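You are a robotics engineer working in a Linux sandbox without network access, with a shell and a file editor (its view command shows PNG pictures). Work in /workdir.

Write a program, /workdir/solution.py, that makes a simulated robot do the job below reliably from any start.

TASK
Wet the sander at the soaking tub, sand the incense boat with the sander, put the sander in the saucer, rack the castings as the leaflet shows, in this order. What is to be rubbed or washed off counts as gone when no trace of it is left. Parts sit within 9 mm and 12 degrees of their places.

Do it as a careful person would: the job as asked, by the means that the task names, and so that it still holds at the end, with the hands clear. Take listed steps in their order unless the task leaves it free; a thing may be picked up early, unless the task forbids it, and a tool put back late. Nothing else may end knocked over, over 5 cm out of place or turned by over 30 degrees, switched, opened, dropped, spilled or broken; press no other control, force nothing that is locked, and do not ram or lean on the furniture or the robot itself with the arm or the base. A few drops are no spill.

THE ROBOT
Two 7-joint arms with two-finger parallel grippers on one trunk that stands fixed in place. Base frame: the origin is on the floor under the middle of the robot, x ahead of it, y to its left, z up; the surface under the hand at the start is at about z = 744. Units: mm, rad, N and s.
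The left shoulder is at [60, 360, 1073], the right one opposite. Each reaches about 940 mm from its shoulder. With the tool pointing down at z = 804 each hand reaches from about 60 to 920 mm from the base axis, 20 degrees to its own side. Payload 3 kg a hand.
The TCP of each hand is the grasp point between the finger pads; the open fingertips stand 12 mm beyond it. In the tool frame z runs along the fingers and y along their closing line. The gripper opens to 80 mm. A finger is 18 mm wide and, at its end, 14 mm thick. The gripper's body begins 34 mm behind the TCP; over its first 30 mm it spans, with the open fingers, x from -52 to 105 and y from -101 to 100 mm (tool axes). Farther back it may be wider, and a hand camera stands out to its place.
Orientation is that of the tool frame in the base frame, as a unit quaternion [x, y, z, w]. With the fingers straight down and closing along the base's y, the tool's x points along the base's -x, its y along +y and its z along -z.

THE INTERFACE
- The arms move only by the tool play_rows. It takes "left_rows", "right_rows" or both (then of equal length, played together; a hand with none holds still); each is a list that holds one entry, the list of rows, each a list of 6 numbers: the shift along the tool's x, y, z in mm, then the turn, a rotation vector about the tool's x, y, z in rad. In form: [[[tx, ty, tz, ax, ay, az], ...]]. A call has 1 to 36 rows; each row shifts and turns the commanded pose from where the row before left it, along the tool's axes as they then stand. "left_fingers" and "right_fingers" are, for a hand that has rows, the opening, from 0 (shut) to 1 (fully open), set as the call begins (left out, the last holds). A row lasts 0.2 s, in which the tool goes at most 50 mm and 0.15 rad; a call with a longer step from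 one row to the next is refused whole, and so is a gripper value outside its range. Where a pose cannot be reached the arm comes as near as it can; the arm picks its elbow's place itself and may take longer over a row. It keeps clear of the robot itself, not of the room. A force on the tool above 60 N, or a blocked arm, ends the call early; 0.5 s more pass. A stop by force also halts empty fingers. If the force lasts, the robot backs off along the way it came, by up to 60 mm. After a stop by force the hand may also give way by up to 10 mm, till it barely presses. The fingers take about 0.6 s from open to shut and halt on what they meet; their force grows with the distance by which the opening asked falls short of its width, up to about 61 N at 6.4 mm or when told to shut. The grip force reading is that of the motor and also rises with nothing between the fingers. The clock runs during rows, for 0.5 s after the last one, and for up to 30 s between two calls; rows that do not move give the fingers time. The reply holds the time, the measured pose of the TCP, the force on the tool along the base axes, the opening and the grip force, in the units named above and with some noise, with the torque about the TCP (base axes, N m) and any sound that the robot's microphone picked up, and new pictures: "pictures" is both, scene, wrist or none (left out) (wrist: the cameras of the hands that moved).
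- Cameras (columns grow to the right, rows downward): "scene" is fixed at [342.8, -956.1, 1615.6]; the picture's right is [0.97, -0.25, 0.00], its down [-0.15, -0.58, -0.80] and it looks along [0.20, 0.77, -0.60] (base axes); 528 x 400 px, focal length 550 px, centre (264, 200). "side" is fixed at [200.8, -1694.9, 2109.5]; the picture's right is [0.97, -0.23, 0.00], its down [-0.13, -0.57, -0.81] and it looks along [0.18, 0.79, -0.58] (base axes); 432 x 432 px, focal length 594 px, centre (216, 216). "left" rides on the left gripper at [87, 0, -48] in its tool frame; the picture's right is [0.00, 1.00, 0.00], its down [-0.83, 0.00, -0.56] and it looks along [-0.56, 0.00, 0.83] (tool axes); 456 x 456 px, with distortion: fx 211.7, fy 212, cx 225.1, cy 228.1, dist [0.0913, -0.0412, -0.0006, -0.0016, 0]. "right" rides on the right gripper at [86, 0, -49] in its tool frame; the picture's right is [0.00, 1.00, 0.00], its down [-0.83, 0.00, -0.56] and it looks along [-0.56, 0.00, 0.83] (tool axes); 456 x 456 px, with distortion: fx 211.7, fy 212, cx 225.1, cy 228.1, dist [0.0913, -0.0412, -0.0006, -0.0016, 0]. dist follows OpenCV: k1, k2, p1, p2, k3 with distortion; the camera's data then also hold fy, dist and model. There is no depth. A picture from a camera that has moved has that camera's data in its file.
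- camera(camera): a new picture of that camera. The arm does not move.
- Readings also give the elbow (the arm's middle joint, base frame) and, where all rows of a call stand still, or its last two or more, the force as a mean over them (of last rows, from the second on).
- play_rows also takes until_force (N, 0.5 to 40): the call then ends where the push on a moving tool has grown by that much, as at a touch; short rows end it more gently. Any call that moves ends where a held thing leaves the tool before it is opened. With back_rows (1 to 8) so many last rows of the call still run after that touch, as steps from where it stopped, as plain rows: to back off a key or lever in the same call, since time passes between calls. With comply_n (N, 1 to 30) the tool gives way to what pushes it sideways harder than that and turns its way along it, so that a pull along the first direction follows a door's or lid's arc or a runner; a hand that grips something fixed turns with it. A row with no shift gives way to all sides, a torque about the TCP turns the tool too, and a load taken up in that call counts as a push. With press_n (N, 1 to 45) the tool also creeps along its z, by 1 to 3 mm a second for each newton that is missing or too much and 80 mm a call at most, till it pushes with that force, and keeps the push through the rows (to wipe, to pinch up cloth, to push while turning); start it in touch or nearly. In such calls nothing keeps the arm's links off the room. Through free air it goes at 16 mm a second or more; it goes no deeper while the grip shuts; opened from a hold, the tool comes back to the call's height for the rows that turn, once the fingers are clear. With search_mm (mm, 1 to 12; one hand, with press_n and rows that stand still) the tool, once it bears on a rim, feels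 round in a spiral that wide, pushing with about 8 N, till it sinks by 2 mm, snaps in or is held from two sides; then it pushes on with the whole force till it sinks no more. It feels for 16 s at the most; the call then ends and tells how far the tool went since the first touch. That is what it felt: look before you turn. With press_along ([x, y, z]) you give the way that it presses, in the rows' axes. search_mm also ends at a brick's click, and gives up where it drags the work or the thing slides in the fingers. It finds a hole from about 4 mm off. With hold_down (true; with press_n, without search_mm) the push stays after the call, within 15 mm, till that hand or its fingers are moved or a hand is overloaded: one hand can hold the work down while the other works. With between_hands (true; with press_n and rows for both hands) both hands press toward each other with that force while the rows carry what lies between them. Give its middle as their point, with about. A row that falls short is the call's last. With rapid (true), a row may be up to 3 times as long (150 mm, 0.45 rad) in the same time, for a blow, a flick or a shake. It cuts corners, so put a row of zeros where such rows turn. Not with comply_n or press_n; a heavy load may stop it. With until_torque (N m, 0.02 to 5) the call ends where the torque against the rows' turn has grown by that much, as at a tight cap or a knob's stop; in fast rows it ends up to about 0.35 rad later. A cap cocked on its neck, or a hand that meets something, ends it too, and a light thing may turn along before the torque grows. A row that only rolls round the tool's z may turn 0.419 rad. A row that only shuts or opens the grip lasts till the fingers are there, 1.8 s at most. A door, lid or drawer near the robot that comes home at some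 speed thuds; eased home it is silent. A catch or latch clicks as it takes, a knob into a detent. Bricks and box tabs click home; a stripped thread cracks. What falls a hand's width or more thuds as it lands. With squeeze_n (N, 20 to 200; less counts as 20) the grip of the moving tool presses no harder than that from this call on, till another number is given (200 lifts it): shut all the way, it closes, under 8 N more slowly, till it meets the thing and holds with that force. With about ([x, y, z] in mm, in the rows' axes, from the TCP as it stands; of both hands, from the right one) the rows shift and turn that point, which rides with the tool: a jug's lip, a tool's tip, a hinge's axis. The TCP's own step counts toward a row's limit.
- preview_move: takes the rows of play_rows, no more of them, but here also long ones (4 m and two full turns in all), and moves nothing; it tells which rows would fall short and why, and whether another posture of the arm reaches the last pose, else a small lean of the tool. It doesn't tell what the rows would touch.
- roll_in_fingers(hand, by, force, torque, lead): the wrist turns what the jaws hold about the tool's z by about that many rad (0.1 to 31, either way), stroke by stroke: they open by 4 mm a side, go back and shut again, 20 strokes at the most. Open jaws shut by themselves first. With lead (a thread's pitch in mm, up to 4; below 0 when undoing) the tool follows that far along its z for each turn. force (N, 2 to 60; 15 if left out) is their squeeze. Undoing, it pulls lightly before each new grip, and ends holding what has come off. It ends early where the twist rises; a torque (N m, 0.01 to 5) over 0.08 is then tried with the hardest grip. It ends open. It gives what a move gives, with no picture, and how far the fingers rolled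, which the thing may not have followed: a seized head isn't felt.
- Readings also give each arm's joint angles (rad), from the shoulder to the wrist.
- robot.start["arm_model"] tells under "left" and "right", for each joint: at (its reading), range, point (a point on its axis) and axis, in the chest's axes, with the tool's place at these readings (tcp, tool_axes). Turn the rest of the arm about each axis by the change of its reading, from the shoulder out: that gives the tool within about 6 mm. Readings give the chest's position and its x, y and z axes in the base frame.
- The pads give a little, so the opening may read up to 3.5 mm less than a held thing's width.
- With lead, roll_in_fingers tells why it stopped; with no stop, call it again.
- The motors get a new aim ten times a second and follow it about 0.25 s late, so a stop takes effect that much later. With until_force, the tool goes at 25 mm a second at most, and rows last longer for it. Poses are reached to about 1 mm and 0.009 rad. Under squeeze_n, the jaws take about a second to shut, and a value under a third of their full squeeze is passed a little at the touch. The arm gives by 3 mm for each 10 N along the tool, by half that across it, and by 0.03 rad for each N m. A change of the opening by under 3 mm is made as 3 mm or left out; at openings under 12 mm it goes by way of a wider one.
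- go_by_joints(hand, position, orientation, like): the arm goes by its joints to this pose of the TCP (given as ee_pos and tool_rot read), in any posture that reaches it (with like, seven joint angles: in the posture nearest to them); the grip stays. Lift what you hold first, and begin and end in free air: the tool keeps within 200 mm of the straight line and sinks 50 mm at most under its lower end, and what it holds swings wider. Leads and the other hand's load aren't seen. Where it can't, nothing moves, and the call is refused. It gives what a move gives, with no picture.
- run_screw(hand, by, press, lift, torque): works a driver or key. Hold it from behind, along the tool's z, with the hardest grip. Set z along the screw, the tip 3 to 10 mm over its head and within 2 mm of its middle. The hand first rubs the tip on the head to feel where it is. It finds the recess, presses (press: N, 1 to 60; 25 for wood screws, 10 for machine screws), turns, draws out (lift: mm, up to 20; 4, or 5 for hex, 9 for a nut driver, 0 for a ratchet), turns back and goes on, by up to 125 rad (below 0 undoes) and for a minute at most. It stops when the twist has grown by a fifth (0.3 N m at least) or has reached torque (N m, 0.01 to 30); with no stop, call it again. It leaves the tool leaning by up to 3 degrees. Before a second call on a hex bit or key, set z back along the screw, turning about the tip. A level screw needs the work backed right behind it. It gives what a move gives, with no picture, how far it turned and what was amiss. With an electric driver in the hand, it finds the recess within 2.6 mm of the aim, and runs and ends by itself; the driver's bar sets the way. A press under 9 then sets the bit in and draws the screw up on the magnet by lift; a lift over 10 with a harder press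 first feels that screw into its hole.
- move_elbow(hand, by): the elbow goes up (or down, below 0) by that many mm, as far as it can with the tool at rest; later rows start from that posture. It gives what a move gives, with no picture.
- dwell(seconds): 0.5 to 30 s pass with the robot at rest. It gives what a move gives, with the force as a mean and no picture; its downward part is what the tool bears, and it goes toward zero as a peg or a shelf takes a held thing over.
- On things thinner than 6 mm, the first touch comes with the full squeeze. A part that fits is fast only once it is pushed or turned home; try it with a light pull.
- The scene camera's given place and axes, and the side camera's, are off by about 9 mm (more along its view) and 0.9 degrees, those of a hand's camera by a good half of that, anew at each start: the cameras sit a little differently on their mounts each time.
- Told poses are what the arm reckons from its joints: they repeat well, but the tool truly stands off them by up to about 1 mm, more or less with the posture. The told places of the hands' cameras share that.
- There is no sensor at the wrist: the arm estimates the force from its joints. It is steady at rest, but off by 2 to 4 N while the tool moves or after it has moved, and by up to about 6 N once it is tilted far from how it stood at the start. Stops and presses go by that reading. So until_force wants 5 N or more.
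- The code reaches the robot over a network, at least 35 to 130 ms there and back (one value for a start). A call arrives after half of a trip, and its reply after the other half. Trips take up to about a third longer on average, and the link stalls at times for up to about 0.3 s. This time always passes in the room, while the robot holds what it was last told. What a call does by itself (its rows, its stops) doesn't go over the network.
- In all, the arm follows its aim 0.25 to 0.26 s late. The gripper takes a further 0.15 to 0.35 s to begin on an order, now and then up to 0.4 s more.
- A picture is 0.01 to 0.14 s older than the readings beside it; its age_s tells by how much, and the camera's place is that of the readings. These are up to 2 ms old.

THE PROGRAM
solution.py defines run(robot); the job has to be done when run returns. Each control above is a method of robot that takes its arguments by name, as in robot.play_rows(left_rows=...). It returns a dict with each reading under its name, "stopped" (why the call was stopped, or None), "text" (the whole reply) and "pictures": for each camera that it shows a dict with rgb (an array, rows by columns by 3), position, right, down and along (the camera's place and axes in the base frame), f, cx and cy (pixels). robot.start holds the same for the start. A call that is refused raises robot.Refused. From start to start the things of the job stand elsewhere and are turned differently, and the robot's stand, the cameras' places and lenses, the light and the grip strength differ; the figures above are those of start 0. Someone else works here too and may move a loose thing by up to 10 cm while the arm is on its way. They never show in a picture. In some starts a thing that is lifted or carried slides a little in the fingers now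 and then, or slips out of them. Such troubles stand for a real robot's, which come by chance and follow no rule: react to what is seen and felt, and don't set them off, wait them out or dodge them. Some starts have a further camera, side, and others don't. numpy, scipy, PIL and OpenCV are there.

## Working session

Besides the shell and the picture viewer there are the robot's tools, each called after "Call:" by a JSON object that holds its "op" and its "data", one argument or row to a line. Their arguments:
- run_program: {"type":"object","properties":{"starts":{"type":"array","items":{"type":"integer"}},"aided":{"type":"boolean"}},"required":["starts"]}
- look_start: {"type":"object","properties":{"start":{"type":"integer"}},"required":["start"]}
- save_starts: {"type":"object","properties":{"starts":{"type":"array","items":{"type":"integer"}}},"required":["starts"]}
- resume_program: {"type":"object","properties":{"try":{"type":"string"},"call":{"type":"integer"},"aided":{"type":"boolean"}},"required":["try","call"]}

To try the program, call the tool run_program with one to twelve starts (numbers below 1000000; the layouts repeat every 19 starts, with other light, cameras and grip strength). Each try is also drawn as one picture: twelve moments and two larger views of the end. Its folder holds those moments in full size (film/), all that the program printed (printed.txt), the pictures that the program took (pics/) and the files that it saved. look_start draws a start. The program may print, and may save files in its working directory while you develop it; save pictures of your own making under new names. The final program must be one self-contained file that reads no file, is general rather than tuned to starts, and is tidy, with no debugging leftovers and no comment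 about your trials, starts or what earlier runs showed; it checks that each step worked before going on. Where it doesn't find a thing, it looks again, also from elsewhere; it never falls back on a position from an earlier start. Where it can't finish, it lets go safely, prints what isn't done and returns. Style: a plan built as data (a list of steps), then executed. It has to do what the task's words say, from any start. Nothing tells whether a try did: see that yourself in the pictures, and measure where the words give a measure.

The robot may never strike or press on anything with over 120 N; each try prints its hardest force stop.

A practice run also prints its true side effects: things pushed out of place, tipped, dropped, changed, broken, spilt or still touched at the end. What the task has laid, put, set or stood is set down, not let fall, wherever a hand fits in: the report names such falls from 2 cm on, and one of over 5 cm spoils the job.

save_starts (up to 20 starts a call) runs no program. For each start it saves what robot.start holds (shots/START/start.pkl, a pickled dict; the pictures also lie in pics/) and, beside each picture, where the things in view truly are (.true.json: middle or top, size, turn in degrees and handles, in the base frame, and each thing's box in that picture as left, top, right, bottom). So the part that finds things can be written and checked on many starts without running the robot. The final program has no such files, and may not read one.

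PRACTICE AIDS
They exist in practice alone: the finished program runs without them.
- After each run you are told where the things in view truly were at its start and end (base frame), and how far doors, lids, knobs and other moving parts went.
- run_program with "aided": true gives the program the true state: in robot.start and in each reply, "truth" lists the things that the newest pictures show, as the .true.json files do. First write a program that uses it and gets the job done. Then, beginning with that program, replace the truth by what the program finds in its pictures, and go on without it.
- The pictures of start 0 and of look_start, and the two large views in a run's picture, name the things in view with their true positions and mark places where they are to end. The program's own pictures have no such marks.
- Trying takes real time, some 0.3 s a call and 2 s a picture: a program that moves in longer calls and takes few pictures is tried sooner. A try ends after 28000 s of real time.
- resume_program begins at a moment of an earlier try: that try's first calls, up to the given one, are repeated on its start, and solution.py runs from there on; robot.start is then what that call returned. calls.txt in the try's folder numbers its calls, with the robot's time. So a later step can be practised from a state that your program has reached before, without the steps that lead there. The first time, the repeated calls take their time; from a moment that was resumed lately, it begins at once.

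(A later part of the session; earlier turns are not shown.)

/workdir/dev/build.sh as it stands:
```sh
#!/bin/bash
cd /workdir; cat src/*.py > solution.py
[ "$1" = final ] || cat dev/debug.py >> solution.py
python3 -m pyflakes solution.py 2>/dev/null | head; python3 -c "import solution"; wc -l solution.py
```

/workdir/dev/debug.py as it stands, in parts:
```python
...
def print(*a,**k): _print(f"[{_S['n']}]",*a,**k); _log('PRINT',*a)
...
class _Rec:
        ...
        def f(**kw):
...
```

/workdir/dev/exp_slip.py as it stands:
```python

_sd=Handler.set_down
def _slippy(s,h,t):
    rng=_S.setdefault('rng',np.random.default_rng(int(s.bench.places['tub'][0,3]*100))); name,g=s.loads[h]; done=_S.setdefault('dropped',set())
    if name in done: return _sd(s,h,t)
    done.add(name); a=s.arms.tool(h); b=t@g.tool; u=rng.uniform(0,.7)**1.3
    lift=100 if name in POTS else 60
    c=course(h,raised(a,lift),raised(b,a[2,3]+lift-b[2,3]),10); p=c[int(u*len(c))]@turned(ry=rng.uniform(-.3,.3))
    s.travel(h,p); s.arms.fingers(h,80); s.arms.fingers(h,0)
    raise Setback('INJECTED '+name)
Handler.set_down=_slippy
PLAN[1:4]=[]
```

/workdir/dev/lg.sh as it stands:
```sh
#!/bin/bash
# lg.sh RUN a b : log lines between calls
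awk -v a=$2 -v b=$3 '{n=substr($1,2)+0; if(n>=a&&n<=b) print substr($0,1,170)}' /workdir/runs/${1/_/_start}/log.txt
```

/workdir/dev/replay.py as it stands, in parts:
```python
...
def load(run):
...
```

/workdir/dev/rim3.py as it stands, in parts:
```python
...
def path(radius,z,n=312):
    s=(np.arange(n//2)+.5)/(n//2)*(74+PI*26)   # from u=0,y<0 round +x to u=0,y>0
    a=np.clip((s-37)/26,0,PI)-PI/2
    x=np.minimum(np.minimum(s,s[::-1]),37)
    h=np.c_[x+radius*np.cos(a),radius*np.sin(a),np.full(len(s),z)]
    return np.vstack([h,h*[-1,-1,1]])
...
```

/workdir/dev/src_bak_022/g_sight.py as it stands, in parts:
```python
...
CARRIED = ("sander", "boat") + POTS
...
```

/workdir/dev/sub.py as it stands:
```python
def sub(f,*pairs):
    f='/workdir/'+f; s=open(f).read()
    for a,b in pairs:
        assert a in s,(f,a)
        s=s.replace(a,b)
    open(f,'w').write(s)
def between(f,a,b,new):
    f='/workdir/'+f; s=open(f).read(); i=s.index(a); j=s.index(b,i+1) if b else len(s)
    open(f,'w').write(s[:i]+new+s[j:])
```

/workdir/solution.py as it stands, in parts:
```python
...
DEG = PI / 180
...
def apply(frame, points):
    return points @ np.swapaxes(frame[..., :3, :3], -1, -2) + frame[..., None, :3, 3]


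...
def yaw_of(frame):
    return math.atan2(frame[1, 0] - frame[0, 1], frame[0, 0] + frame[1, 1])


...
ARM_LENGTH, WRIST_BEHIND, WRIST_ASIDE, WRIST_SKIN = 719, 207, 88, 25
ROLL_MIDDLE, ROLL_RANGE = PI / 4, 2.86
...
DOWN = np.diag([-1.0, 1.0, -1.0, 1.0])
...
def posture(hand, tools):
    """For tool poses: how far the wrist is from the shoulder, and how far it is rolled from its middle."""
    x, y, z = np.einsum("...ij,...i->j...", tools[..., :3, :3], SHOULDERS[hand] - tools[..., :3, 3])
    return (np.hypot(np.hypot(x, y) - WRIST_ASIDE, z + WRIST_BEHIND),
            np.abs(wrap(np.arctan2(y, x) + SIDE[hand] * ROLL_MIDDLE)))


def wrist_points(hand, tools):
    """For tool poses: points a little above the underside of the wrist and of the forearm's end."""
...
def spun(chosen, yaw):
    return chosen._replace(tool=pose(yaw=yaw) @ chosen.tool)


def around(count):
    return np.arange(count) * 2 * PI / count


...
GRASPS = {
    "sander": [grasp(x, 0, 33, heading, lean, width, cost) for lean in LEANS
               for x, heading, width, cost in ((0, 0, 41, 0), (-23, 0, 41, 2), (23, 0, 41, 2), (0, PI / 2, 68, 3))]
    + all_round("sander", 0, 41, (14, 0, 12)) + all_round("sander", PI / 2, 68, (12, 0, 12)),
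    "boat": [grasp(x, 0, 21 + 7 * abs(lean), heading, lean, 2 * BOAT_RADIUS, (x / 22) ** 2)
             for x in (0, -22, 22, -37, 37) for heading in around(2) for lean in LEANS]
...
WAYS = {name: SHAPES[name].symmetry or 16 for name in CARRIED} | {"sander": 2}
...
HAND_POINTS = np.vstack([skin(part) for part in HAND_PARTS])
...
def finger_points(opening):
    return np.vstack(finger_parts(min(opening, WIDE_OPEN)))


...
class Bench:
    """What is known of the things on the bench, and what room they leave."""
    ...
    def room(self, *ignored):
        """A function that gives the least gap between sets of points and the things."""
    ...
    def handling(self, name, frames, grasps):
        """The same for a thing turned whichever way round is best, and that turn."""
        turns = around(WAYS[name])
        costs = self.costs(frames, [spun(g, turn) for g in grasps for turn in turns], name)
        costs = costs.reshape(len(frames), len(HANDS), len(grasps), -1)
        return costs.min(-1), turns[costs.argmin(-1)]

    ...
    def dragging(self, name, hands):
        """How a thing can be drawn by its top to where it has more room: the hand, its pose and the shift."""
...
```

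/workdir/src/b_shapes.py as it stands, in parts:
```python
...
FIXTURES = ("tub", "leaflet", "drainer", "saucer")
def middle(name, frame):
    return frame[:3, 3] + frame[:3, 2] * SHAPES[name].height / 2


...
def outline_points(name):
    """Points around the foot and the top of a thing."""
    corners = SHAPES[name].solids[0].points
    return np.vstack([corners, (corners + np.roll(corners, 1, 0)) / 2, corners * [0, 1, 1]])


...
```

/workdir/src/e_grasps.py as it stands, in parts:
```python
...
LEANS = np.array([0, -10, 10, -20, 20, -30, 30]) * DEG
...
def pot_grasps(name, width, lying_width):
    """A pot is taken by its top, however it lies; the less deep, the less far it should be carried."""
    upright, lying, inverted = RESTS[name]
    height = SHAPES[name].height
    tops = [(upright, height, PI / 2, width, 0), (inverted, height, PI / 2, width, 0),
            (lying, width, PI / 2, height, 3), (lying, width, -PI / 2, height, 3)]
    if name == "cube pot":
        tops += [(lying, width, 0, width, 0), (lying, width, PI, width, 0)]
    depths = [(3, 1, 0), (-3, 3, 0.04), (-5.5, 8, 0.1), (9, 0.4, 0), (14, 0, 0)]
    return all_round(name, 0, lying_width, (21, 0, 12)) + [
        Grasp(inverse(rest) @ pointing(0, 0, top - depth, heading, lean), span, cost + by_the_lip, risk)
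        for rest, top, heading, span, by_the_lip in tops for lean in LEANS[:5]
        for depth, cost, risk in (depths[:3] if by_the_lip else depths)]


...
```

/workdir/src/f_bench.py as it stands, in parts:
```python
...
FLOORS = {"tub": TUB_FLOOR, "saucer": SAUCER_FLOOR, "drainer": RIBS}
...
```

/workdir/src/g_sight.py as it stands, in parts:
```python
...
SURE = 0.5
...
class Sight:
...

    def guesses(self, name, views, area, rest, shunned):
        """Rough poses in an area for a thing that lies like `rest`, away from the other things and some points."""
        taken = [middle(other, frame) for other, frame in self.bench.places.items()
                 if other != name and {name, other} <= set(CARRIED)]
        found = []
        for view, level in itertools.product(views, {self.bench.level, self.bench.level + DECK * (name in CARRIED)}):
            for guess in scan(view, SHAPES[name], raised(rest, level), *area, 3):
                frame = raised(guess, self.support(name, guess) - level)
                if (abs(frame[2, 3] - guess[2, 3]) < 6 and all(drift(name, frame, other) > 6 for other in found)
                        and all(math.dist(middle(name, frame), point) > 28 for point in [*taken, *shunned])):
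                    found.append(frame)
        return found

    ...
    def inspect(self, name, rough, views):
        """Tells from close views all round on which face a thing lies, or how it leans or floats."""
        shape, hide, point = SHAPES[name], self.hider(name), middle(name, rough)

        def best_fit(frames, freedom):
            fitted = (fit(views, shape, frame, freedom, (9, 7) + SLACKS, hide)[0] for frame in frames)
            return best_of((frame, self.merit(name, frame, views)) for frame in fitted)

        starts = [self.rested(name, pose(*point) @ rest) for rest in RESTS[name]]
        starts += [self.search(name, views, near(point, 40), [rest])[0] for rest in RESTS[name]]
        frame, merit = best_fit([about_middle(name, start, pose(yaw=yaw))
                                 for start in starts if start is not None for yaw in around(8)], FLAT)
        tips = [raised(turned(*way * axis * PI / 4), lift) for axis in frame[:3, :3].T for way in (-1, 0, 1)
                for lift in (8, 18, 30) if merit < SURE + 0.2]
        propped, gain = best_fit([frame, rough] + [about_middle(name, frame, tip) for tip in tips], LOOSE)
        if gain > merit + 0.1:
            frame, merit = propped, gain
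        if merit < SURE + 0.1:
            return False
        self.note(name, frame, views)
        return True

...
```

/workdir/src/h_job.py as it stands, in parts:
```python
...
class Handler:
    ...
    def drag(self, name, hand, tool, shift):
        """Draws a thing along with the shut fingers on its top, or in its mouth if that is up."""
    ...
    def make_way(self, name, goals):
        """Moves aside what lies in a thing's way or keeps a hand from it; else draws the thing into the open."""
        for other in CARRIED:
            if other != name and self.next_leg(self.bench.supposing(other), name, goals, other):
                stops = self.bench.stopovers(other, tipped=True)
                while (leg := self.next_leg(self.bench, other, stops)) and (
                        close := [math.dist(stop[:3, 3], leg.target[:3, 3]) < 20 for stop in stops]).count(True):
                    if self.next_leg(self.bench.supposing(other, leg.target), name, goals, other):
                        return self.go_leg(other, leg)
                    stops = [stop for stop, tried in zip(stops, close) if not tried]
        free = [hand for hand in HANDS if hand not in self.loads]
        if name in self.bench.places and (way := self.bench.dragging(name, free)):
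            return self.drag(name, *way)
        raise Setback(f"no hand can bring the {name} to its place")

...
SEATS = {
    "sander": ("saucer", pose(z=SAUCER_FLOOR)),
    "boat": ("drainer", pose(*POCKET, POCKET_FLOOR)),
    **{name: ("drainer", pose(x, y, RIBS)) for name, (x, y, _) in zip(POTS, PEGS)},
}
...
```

```bash
cd /workdir; export OMP_NUM_THREADS=1 OPENBLAS_NUM_THREADS=1; cat dev/t15.py; python3 dev/t15.py /tmp/fail_3_6.pkl "cube pot"; python3 - <<'E'
import pickle,numpy as np
L=pickle.load(open('dev/layouts.pkl','rb'))
for s in range(19): print(s,{n[:5]:np.round(f[:2,3]).astype(int).tolist() for n,f in L[s][0].items() if n in('drainer','leaflet','tub','saucer','boat','sander')})
E
```

```text
from lib import *
P,level,border,loads=pickle.load(open(sys.argv[1],'rb')); n=sys.argv[2]
B=Bench(); B.places=P; B.level=level; B.border=border
print({k:(round(f[0,3]),round(f[1,3]),round(yaw_of(f)/DEG)) for k,f in P.items()},{h:l[0] for h,l in loads.items()})
c,_=B.handling(n,[P[n]],GRASPS[n]); print(P[n].round(2),np.isfinite(c[0]).sum(1),c[0].min(1))
st=B.stopovers(n,True); cs,_=B.handling(n,st,GRASPS[n]); up=np.array([f[2,2]>.9 for f in st]); print(len(st),up.sum())
print('lying ok',np.flatnonzero(np.isfinite(cs[~up]).any((0,1))),'up ok',np.flatnonzero(np.isfinite(cs[up]).any((0,1))),'first',np.flatnonzero(np.isfinite(c[0]).any(0)))
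print(B.dragging(n,list(HANDS)))
{'tub': (730, 203, 99), 'drainer': (868, -290, -91), 'cube pot': (715, 234, 99), 'six-sided pot': (689, 134, 99), 'saucer': (646, -235, -94), 'leaflet': (1067, 23, -76), 'sander': (646, -235, -94), 'boat': (827, -244, -91), 'taper pot': (917, -203, 89), 'second taper pot': (914, -379, 22)} {}
[[ -0.16  -0.99   0.   715.28]
 [  0.99  -0.16   0.   234.35]
 [  0.     0.     1.   735.  ]
 [  0.     0.     0.     1.  ]] [29  0] [1.36  inf]
522 82
lying ok [  6   7   8   9  10  11  12  13  14  15  16  17  18  19  20  21  22  23  24  25  26  27  28  29  30  57  58  59  60  61  62  63  64  65  66  67  68  69  70  71  72  73
  74  75  76  77  78  79  80  81  82  83  84  85  86  87  88  89  90  91  92  93  94  95  96  97  98  99 100 101 102 103 104 105 106 107 108 109 110 111 112 113 114 115
 116 117 118 119 120 121 122 123 124 125 126 127 128 129 130 131 132 133 134 135 136 137 138 139 140 141 142 143 144 145 146 147 148 149 150 151 152 153 154 155 156 157
 158 159 160 161] up ok [ 0  1  2  3  4  5  6 29 30 31 32 33 34 35 36 37 38 39 40 41 42 43 44 45 46 47 48 49 50 51 52 53 54 55 56] first [ 0  1  2 31 32 33 34 35 36 37 38 39 40 41 42 43 44 45 46 47 48 49 50 51 52 53 54 55 56]
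('left', array([[ -0.5 ,   0.87,   0.  , 715.28],
       [  0.87,   0.5 ,   0.  , 234.35],
       [  0.  ,   0.  ,  -1.  , 787.  ],
       [  0.  ,   0.  ,   0.  ,   1.  ]]), array([[ 1.  , -0.  ,  0.  , 19.32],
       [ 0.  ,  1.  ,  0.  , -5.18],
       [ 0.  ,  0.  ,  1.  ,  0.  ],
       [ 0.  ,  0.  ,  0.  ,  1.  ]]))
0 {'sande': [524, 30], 'tub': [572, 300], 'boat': [634, 92], 'drain': [733, -137], 'sauce': [539, -162], 'leafl': [914, 104]}
1 {'sande': [493, -41], 'tub': [569, 205], 'boat': [624, -93], 'drain': [668, -370], 'sauce': [479, -272], 'leafl': [862, -39]}
2 {'sande': [552, 19], 'tub': [626, 256], 'boat': [762, 40], 'drain': [760, -237], 'sauce': [561, -114]}
3 {'sande': [635, -33], 'tub': [730, 203], 'boat': [807, -54], 'drain': [833, -339], 'sauce': [646, -235]}
4 {'sande': [488, -177], 'tub': [616, 29], 'boat': [610, -226], 'drain': [580, -460], 'sauce': [379, -380], 'leafl': [842, -256]}
5 {'sande': [565, 79], 'tub': [587, 299], 'boat': [727, 80], 'drain': [729, -179], 'sauce': [537, -95]}
6 {'sande': [595, 23], 'tub': [540, 289], 'boat': [724, 54], 'drain': [727, -172], 'sauce': [548, -144]}
7 {'sande': [624, -167], 'tub': [591, 129], 'boat': [561, -72], 'drain': [656, -405], 'sauce': [487, -340]}
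8 {'sande': [613, -123], 'tub': [724, 94], 'boat': [746, -174], 'drain': [753, -395], 'sauce': [595, -301]}
9 {'sande': [582, -214], 'tub': [686, 30], 'boat': [737, -295], 'drain': [703, -482], 'sauce': [536, -358]}
10 {'sande': [473, -95], 'tub': [526, 217], 'boat': [584, -40], 'drain': [680, -251], 'sauce': [521, -339], 'leafl': [854, 50]}
11 {'sande': [508, -144], 'tub': [613, 164], 'boat': [685, -87], 'drain': [665, -338], 'sauce': [508, -269]}
12 {'sande': [565, 59], 'tub': [577, 409], 'boat': [683, 198], 'drain': [783, -74], 'sauce': [589, -70]}
13 {'sande': [532, -185], 'tub': [661, 46], 'boat': [656, -191], 'drain': [612, -432], 'sauce': [471, -323]}
14 {'sande': [486, 26], 'tub': [548, 253], 'boat': [621, -10], 'drain': [677, -253], 'leafl': [856, 106], 'sauce': [495, -107]}
15 {'sande': [602, -92], 'tub': [670, 196], 'boat': [762, -45], 'drain': [734, -306], 'sauce': [552, -199]}
16 {'sande': [609, -61], 'tub': [621, 194], 'boat': [788, -33], 'drain': [733, -296], 'sauce': [546, -244], 'leafl': [944, -23]}
17 {'sande': [532, -105], 'tub': [570, 232], 'boat': [647, -13], 'drain': [730, -267], 'sauce': [552, -235]}
18 {'sande': [510, -230], 'tub': [679, -38], 'boat': [695, -320], 'drain': [618, -522], 'sauce': [481, -351]}
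```

```bash
cd /workdir; export OMP_NUM_THREADS=1 OPENBLAS_NUM_THREADS=1; python3 - <<'E'
import sys; sys.path.insert(0,'dev')
from sub import *
sub('src/h_job.py',
("""        if name in self.bench.places and (way := self.bench.dragging(name, free)):
            return self.drag(name, *way)
""","""        if name in self.bench.places and goals and self.bench.handling(name, goals, GRASPS[name])[0].min() < np.inf:
            if way := self.bench.dragging(name, free):
                return self.drag(name, *way)
"""))
E
dev/build.sh; cat > dev/t16.py <<'E'
from lib import *
P,level,border,loads=pickle.load(open(sys.argv[1],'rb')); n=sys.argv[2]
B=Bench(); B.places=P; B.level=level; B.border=border
goal=P[SEATS[n][0]]@SEATS[n][1]
G=[spun(g,t) for g in GRASPS[n] for t in around(WAYS[n])]
gap=B.room(n); rows=[]
for g in G:
    t=goal@g.tool; lean=math.acos(-t[2,2])
    if lean>1.1: continue
    st,ro=posture('right',t)
    if st>ARM_LENGTH or ro>ROLL_RANGE: continue
    print(round(yaw_of(t@DOWN)/DEG),round(lean/DEG),round(t[2,3]-goal[2,3]),'reach',round(ARM_LENGTH-st),'roll',round(ROLL_RANGE-ro,2),'body',round(float(gap(apply(t,HAND_POINTS)))),'fing',round(float(gap(apply(t,finger_points(g.width+15))))),'wrist',round(float(gap(wrist_points('right',t)))))
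E
python3 dev/t16.py /tmp/fail_3_6.pkl "cube pot"; cat dev/exp_slip.py >> solution.py
```

```text
1786 solution.py
179 30 32 reach 25 roll 0.65 body -5 fing 6 wrist 60
179 37 32 reach 34 roll 0.67 body -4 fing 7 wrist 60
179 45 32 reach 40 roll 0.71 body -4 fing 8 wrist 57
179 53 32 reach 40 roll 0.8 body -1 fing 10 wrist 26
179 60 32 reach 35 roll 0.96 body -4 fing 11 wrist 8
-1 60 32 reach 35 roll 1.62 body -32 fing 11 wrist 8
-1 53 32 reach 40 roll 1.78 body -22 fing 10 wrist 26
-1 45 32 reach 40 roll 1.87 body -15 fing 8 wrist 57
-1 37 32 reach 34 roll 1.91 body -8 fing 7 wrist 60
-1 30 32 reach 25 roll 1.93 body -5 fing 6 wrist 60
-1 20 41 reach 4 roll 1.96 body 1 fing 6 wrist 60
-1 20 47 reach 5 roll 1.96 body 6 fing 8 wrist 60
-1 20 50 reach 6 roll 1.96 body 8 fing 10 wrist 60
-1 20 35 reach 3 roll 1.96 body -2 fing 6 wrist 60
-1 20 30 reach 2 roll 1.96 body -7 fing 6 wrist 60
179 20 41 reach 4 roll 0.62 body 1 fing 6 wrist 60
179 20 47 reach 5 roll 0.62 body 6 fing 8 wrist 60
179 20 50 reach 6 roll 0.62 body 8 fing 10 wrist 60
179 20 35 reach 3 roll 0.62 body -2 fing 6 wrist 60
179 20 30 reach 2 roll 0.62 body -7 fing 6 wrist 60
```

Call:
{"op": "run_program", "data": {
  "starts": [5,10,18],
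  "aided": true
}}

```text
start 5: the program ran to its end; ended at 906 s after 375 calls; force stops 0; side effects: none; picture: runs/025_start5/film.png
truly, at the start (base frame, mm): sander middle [565.0, 79.0, 767.0], turned 59.0 degrees; soaking tub middle [587.0, 299.0, 788.0], turned 101.0 degrees; incense boat middle [727.0, 80.0, 757.0], turned 21.0 degrees; saucer top [537.0, -95.0, 750.0], turned 102.0 degrees; peg drainer middle [729.0, -179.0, 783.0], turned -92.0 degrees; taper pot middle [657.0, 261.0, 785.0], turned 101.0 degrees; taper pot middle [625.0, 369.0, 785.0], turned 101.0 degrees; cube pot middle [517.0, 337.0, 773.0], turned 101.0 degrees; six-sided pot middle [549.0, 229.0, 778.0], turned 101.0 degrees; saucer middle [537.0, -95.0, 755.0], turned -78.0 degrees
truly, at the end (base frame, mm): sander middle [537.0, -96.0, 771.0], turned -78.0 degrees; soaking tub middle [587.0, 299.0, 788.0], turned 101.0 degrees; incense boat middle [689.0, -131.0, 770.0], turned -93.0 degrees; saucer top [537.0, -95.0, 750.0], turned 102.0 degrees; peg drainer middle [729.0, -179.0, 783.0], turned -92.0 degrees; taper pot middle [774.0, -268.0, 799.0], turned 56.0 degrees; taper pot middle [779.0, -93.0, 799.0], turned -157.0 degrees; cube pot middle [776.0, -181.0, 787.0], turned 88.0 degrees; six-sided pot middle [685.0, -266.0, 792.0], turned -92.0 degrees
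[47] put the sander in the saucer: INJECTED sander
[93] rack the incense boat: INJECTED boat
[144] rack a taper pot: INJECTED taper pot
[203] rack the other taper pot: INJECTED second taper pot
[243] rack the cube pot: the cube pot is not where it was
[259] rack the cube pot: INJECTED cube pot
[318] rack the six-sided pot: INJECTED six-sided pot
[375] The job is done.

start 10: the program ran to its end; ended at 492 s after 213 calls; force stops 0; side effects: none; picture: runs/025_start10/film.png
truly, at the start (base frame, mm): sander middle [473.0, -95.0, 750.0], turned 178.0 degrees; soaking tub middle [526.0, 217.0, 772.0], turned 105.0 degrees; incense boat middle [584.0, -40.0, 740.0], turned 57.0 degrees; saucer top [521.0, -339.0, 734.0], turned 99.0 degrees; peg drainer middle [680.0, -251.0, 766.0], turned -71.0 degrees; taper pot middle [598.0, 183.0, 768.0], turned 105.0 degrees; taper pot middle [559.0, 290.0, 768.0], turned 105.0 degrees; cube pot middle [453.0, 251.0, 756.0], turned 105.0 degrees; six-sided pot middle [492.0, 145.0, 761.0], turned 105.0 degrees; saucer middle [521.0, -339.0, 738.0], turned -81.0 degrees; liner flask middle [707.0, -517.0, 784.0], turned -77.0 degrees; drainer leaflet middle [854.0, 50.0, 863.0], turned -74.0 degrees; soap pump middle [804.0, -536.0, 792.0], turned -77.0 degrees; soap holder middle [618.0, -599.0, 742.0], turned -77.0 degrees; dispenser sleeve middle [726.0, -600.0, 773.0], turned -77.0 degrees; pump stand middle [814.0, -533.0, 769.0], turned -77.0 degrees
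truly, at the end (base frame, mm): sander middle [522.0, -340.0, 754.0], turned -81.0 degrees; soaking tub middle [525.0, 217.0, 772.0], turned 105.0 degrees; incense boat middle [682.0, -262.0, 753.0], turned -71.0 degrees; saucer top [522.0, -339.0, 734.0], turned 99.0 degrees; peg drainer middle [737.0, -290.0, 766.0], turned -70.0 degrees; taper pot middle [598.0, 183.0, 768.0], turned 105.0 degrees; taper pot middle [765.0, -101.0, 755.0], turned 33.0 degrees; cube pot middle [453.0, 251.0, 756.0], turned 105.0 degrees; six-sided pot middle [492.0, 145.0, 761.0], turned 105.0 degrees; saucer middle [522.0, -339.0, 738.0], turned -81.0 degrees
[43] put the sander in the saucer: INJECTED sander
[88] rack the incense boat: INJECTED boat
[132] rack a taper pot: INJECTED taper pot
[167] rack a taper pot: no hand can bring the taper pot to its place
[174] rack a taper pot: no hand can bring the taper pot to its place
[180] rack a taper pot: no hand can bring the taper pot to its place
[186] rack a taper pot: no hand can bring the taper pot to its place
[192] rack a taper pot: no hand can bring the taper pot to its place
[198] rack a taper pot: no hand can bring the taper pot to its place
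[204] rack a taper pot: no hand can bring the taper pot to its place
[213] Not done: rack a taper pot; rack the other taper pot; rack the cube pot; rack the six-sided pot; check that all is in its place

start 18: the program ran to its end; ended at 1044 s after 445 calls; force stops 0; side effects: none; picture: runs/025_start18/film.png
truly, at the start (base frame, mm): sander middle [510.0, -230.0, 754.0], turned 41.0 degrees; soaking tub middle [679.0, -38.0, 775.0], turned 74.0 degrees; incense boat middle [695.0, -320.0, 744.0], turned 176.0 degrees; saucer top [481.0, -351.0, 737.0], turned 64.0 degrees; peg drainer middle [618.0, -522.0, 770.0], turned -106.0 degrees; taper pot middle [724.0, -104.0, 772.0], turned 74.0 degrees; taper pot middle [745.0, 7.0, 772.0], turned 74.0 degrees; cube pot middle [634.0, 28.0, 760.0], turned 74.0 degrees; six-sided pot middle [613.0, -83.0, 765.0], turned 74.0 degrees; saucer middle [481.0, -351.0, 742.0], turned -116.0 degrees
truly, at the end (base frame, mm): sander middle [479.0, -353.0, 758.0], turned 64.0 degrees; soaking tub middle [679.0, -38.0, 775.0], turned 74.0 degrees; incense boat middle [590.0, -467.0, 757.0], turned -106.0 degrees; saucer top [479.0, -352.0, 737.0], turned 64.0 degrees; peg drainer middle [618.0, -522.0, 770.0], turned -106.0 degrees; taper pot middle [640.0, -619.0, 786.0], turned -45.0 degrees; taper pot middle [688.0, -451.0, 786.0], turned 64.0 degrees; cube pot middle [663.0, -535.0, 774.0], turned 165.0 degrees; six-sided pot middle [553.0, -596.0, 779.0], turned 74.0 degrees; saucer middle [479.0, -352.0, 742.0], turned -116.0 degrees
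[43] put the sander in the saucer: INJECTED sander
[67] put the sander in the saucer: the right hand did not close on the sander as it should
[101] rack the incense boat: INJECTED boat
[143] rack a taper pot: the right hand fell short: stopped in row 5 (right hand): the held thing left the tool; the commanded pose is now the measured one
[170] rack a taper pot: the right hand fell short: stopped in row 27 (right hand): the held thing left the tool; the commanded pose is now the measured one
[214] rack the other taper pot: INJECTED second taper pot
[295] rack the cube pot: INJECTED cube pot
[355] rack the six-sided pot: INJECTED six-sided pot
[445] The job is done.
```

```bash
cd /workdir; export OMP_NUM_THREADS=1 OPENBLAS_NUM_THREADS=1; dev/lg.sh 025_10 125 175 | cut -c1-220; python3 dev/t15.py runs/025_start10/way.pkl "taper pot"; ls runs/025_start10/pics | tail -22
```

```text
[125 t322]   confirm taper pot True (558.4,288.7,735.2,-179) 0.85 err [-0.6, -1.3, 1.2] 0.0 tilt 180
[129 t330]   took True 49.9
[132 t338] PRINT rack a taper pot: INJECTED taper pot
[140 t350]     search six-sided pot (491.6,145.1,735.2,45) 0.71
[140 t350]   confirm six-sided pot True (491.6,145.1,735.2,45) 0.71 err [-0.4, 0.1, 1.2] -0.1 tilt 180
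[140 t350]     search taper pot (771.7,79.6,799.2,0) T180 0.41
[142 t354]     search taper pot (731.9,182.5,756.2,107) T90 0.45
[155 t384]     search taper pot (763.3,106.6,731.2,174) 0.33
[155 t384]     search taper pot (751.7,179.3,756.2,-83) T90 0.26
[155 t384]     search taper pot (774.5,185.4,799.2,90) T180 0.29
[155 t384]   inspect taper pot False False False False
[157 t398]     search taper pot (752.8,117.6,756.2,-74) T90 0.47
[167 t419]     search taper pot (775.4,81.8,731.2,-175) 0.3
[167 t419]     search taper pot (755.2,100.3,756.2,-73) T90 0.27
[167 t419]     search taper pot (767.8,87.4,799.2,0) T180 0.23
[167 t419]   inspect taper pot True (757.5,124.5,739.5,-82) T89 0.6 err [2.1, 192.9, -15.0] 0.0 tilt 90
[167 t419] make way taper pot
[167 t419] PRINT rack a taper pot: no hand can bring the taper pot to its place
[174 t436] make way taper pot
[174 t436] PRINT rack a taper pot: no hand can bring the taper pot to its place
{'tub': (525, 217, 177), 'leaflet': (853, 51, -74), 'drainer': (737, -290, -70), 'saucer': (521, -339, 99), 'second taper pot': (598, 183, 4), 'six-sided pot': (492, 145, 45), 'cube pot': (452, 251, 15), 'sander': (522, -339, -80), 'boat': (682, -262, -71), 'taper pot': (758, 125, -82)} {}
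[[ -0.14   0.95   0.28 757.54]
 [ -0.05   0.28  -0.96 124.5 ]
 [ -0.99  -0.15   0.01 739.54]
 [  0.     0.     0.     1.  ]] [0 0] [inf inf]
394 23
lying ok [  5   6   7   8   9  10  11  12  13  14  15  16  17  18  19  20  21  22  23  24  25  26  27  28  29  30  57  58  59  60  61  62  63  64  65  66  67  68  69  70  71  72
  73  74  75  76  77  78  79  80  81  82  83  84  85  86  87  88  89  90  91  92  93  94  95  96  97  98  99 100 101 102 103 104 105 106 107 108 109 110 111] up ok [ 0  1  2  3  4  5  6 27 28 29 30 31 32 33 34 35 36 37 38 39 40 41 42 43 44 45 46 47 48 49 50 51 52 53 54 55 56] first []
None
169_right.json
169_right.png
171_right.json
171_right.png
176_left.json
176_left.png
179_left.json
179_left.png
182_left.json
182_left.png
186_left.json
186_left.png
188_left.json
188_left.png
192_left.json
192_left.png
194_left.json
194_left.png
196_left.json
196_left.png
199_left.json
199_left.png
```

View /workdir/runs/025_start10/film.png

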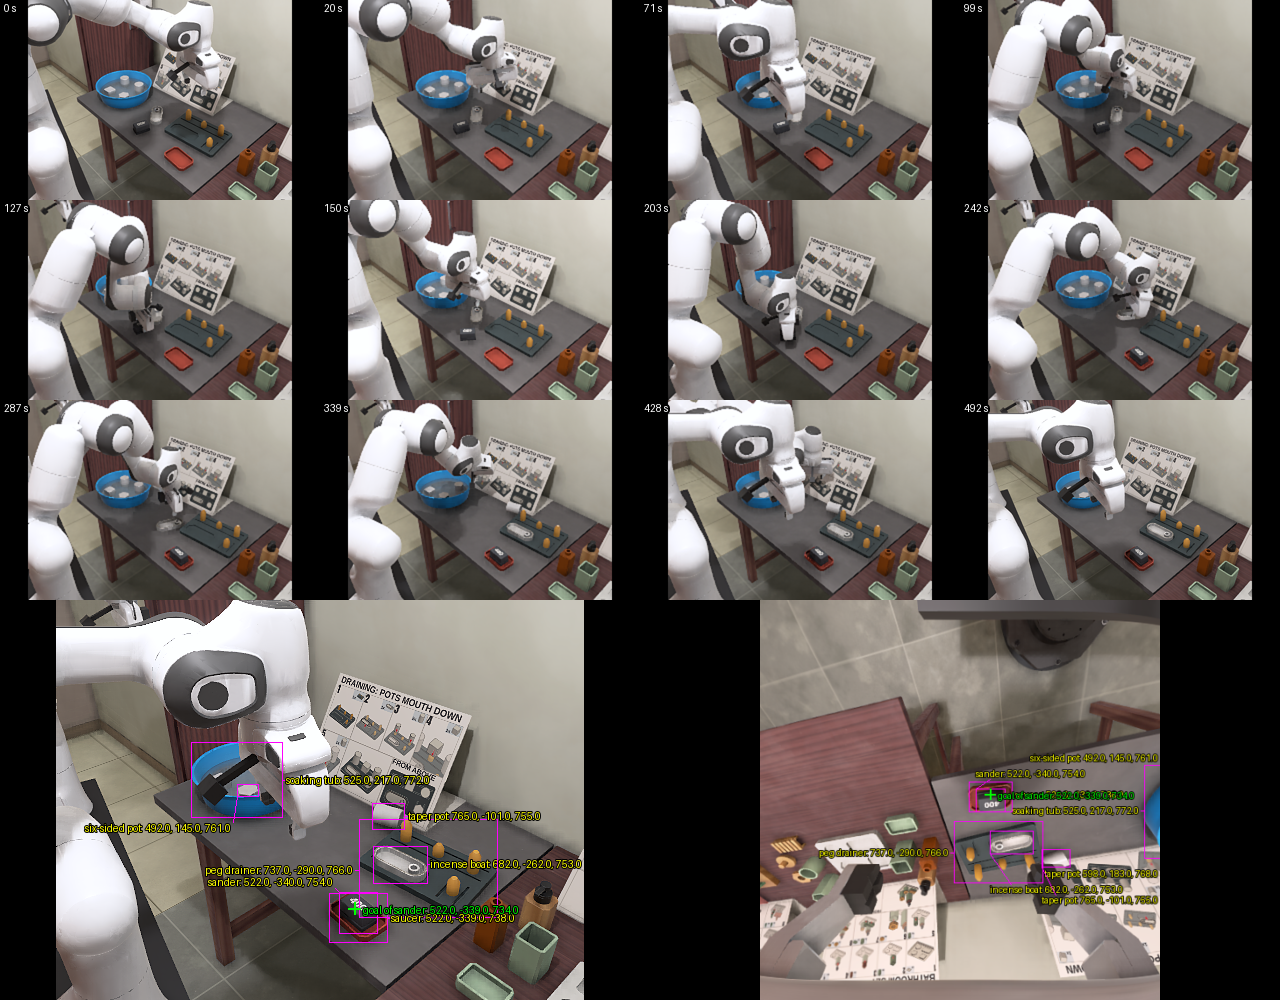

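```bash
cd /workdir; export OMP_NUM_THREADS=1 OPENBLAS_NUM_THREADS=1; python3 - <<'E'
import sys; sys.path.insert(0,'dev')
from sub import *
sub('src/g_sight.py',
('''    def guesses(self, name, views, area, rest, shunned):
        """Rough poses in an area for a thing that lies like `rest`, away from the other things and some points."""
        taken = [middle(other, frame) for other, frame in self.bench.places.items()
                 if other != name and {name, other} <= set(CARRIED)]
        found = []
''','''    def possible(self, name, frame):
        """Whether a thing could be at a pose without being sunk in the bench or in something else."""
        return name in FIXTURES or (self.bench.room(name, *FLOORS)(middle(name, frame)[None]) > 3
                                    and apply(frame, outline_points(name))[:, 2].min() > self.bench.level - 6)

    def guesses(self, name, views, area, rest, shunned):
        """Rough poses in an area for a thing that lies like `rest`, away from some points."""
        found = []
'''),
("""                        and all(math.dist(middle(name, frame), point) > 28 for point in [*taken, *shunned])):
""","""                        and all(math.dist(middle(name, frame), point) > 28 for point in shunned)
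                        and self.possible(name, frame)):
"""),
("""        if merit < SURE + 0.1:
            return False
""","""        if merit < SURE + 0.1 or not self.possible(name, frame):
            return False
"""))
sub('src/e_grasps.py',
("for rest, top, heading, span, by_the_lip in tops for lean in LEANS[:5]","for rest, top, heading, span, by_the_lip in tops for lean in np.clip(LEANS, -25 * DEG, 25 * DEG)"))
E
dev/build.sh;  python3 dev/t16.py /tmp/fail_3_6.pkl "cube pot" | grep " 25 "; sed -n 1,60p dev/t14.py
```

```text
1790 solution.py
179 30 32 reach 25 roll 0.65 body -5 fing 6 wrist 60
-1 30 32 reach 25 roll 1.93 body -5 fing 6 wrist 60
-1 25 41 reach 15 roll 1.95 body 0 fing 6 wrist 60
-1 25 47 reach 16 roll 1.95 body 5 fing 8 wrist 60
-1 25 50 reach 17 roll 1.95 body 7 fing 10 wrist 60
-1 25 35 reach 14 roll 1.95 body -4 fing 6 wrist 60
-1 25 30 reach 13 roll 1.95 body -7 fing 6 wrist 60
179 25 41 reach 15 roll 0.63 body 0 fing 6 wrist 60
179 25 47 reach 16 roll 0.63 body 5 fing 8 wrist 60
179 25 50 reach 17 roll 0.63 body 7 fing 10 wrist 60
179 25 35 reach 14 roll 0.63 body -4 fing 6 wrist 60
179 25 30 reach 13 roll 0.63 body -7 fing 6 wrist 60
from drops import *
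def ttilt(name,tr): return 180-tr['tilt'] if name in POTS else tr['tilt']
if __name__=='__main__':
  found={}; last=None
  for k,(run,V,name,p,ns,places,level,tr) in enumerate(drops(sys.argv[1])):
    if run!=last: found={}; last=run
    B=Bench(); B.level=level; B.places.update(places); B.places.update(found); B.mark_border(); S=Sight(B); S.views={n:[] for n in SHAPES}; c=np.array(tr['centre']); t=time.process_time()
    line=f"{k} {name[:5]} T{ttilt(name,tr)} {B.under(c)[0]} |"; views=[]
    for n in ns[:3]:
        views.append(V[n])
        for o in S.missing(V[n]): line+=f" ({o[:4]} {S.confirm(o,views[-1:]):d})"
        f,s=S.search(name,views,B.area(),RESTS[name]); line+=f" {s:.2f} e{math.dist(middle(name,f),c):.0f}"
        if s>.65-.12*len(views) and math.dist(middle(name,f),c)<40: break
    t1=time.process_time()
    ok=S.inspect(name,middle(name,f) if math.dist(middle(name,f),c)<40 else c,[V[n] for n in ns[3:]])
    if ok: g=found[name]=B.places[name]; line+=f" | T{tilt_of(g)/DEG:.0f} e{math.dist(middle(name,g),c):.0f} m{S.merit(name,g,[V[n] for n in ns[3:]]):.2f}"
    print(line,'' if ok else 'NO',f'{t1-t:.0f}+{time.process_time()-t1:.0f}s',flush=True)
```

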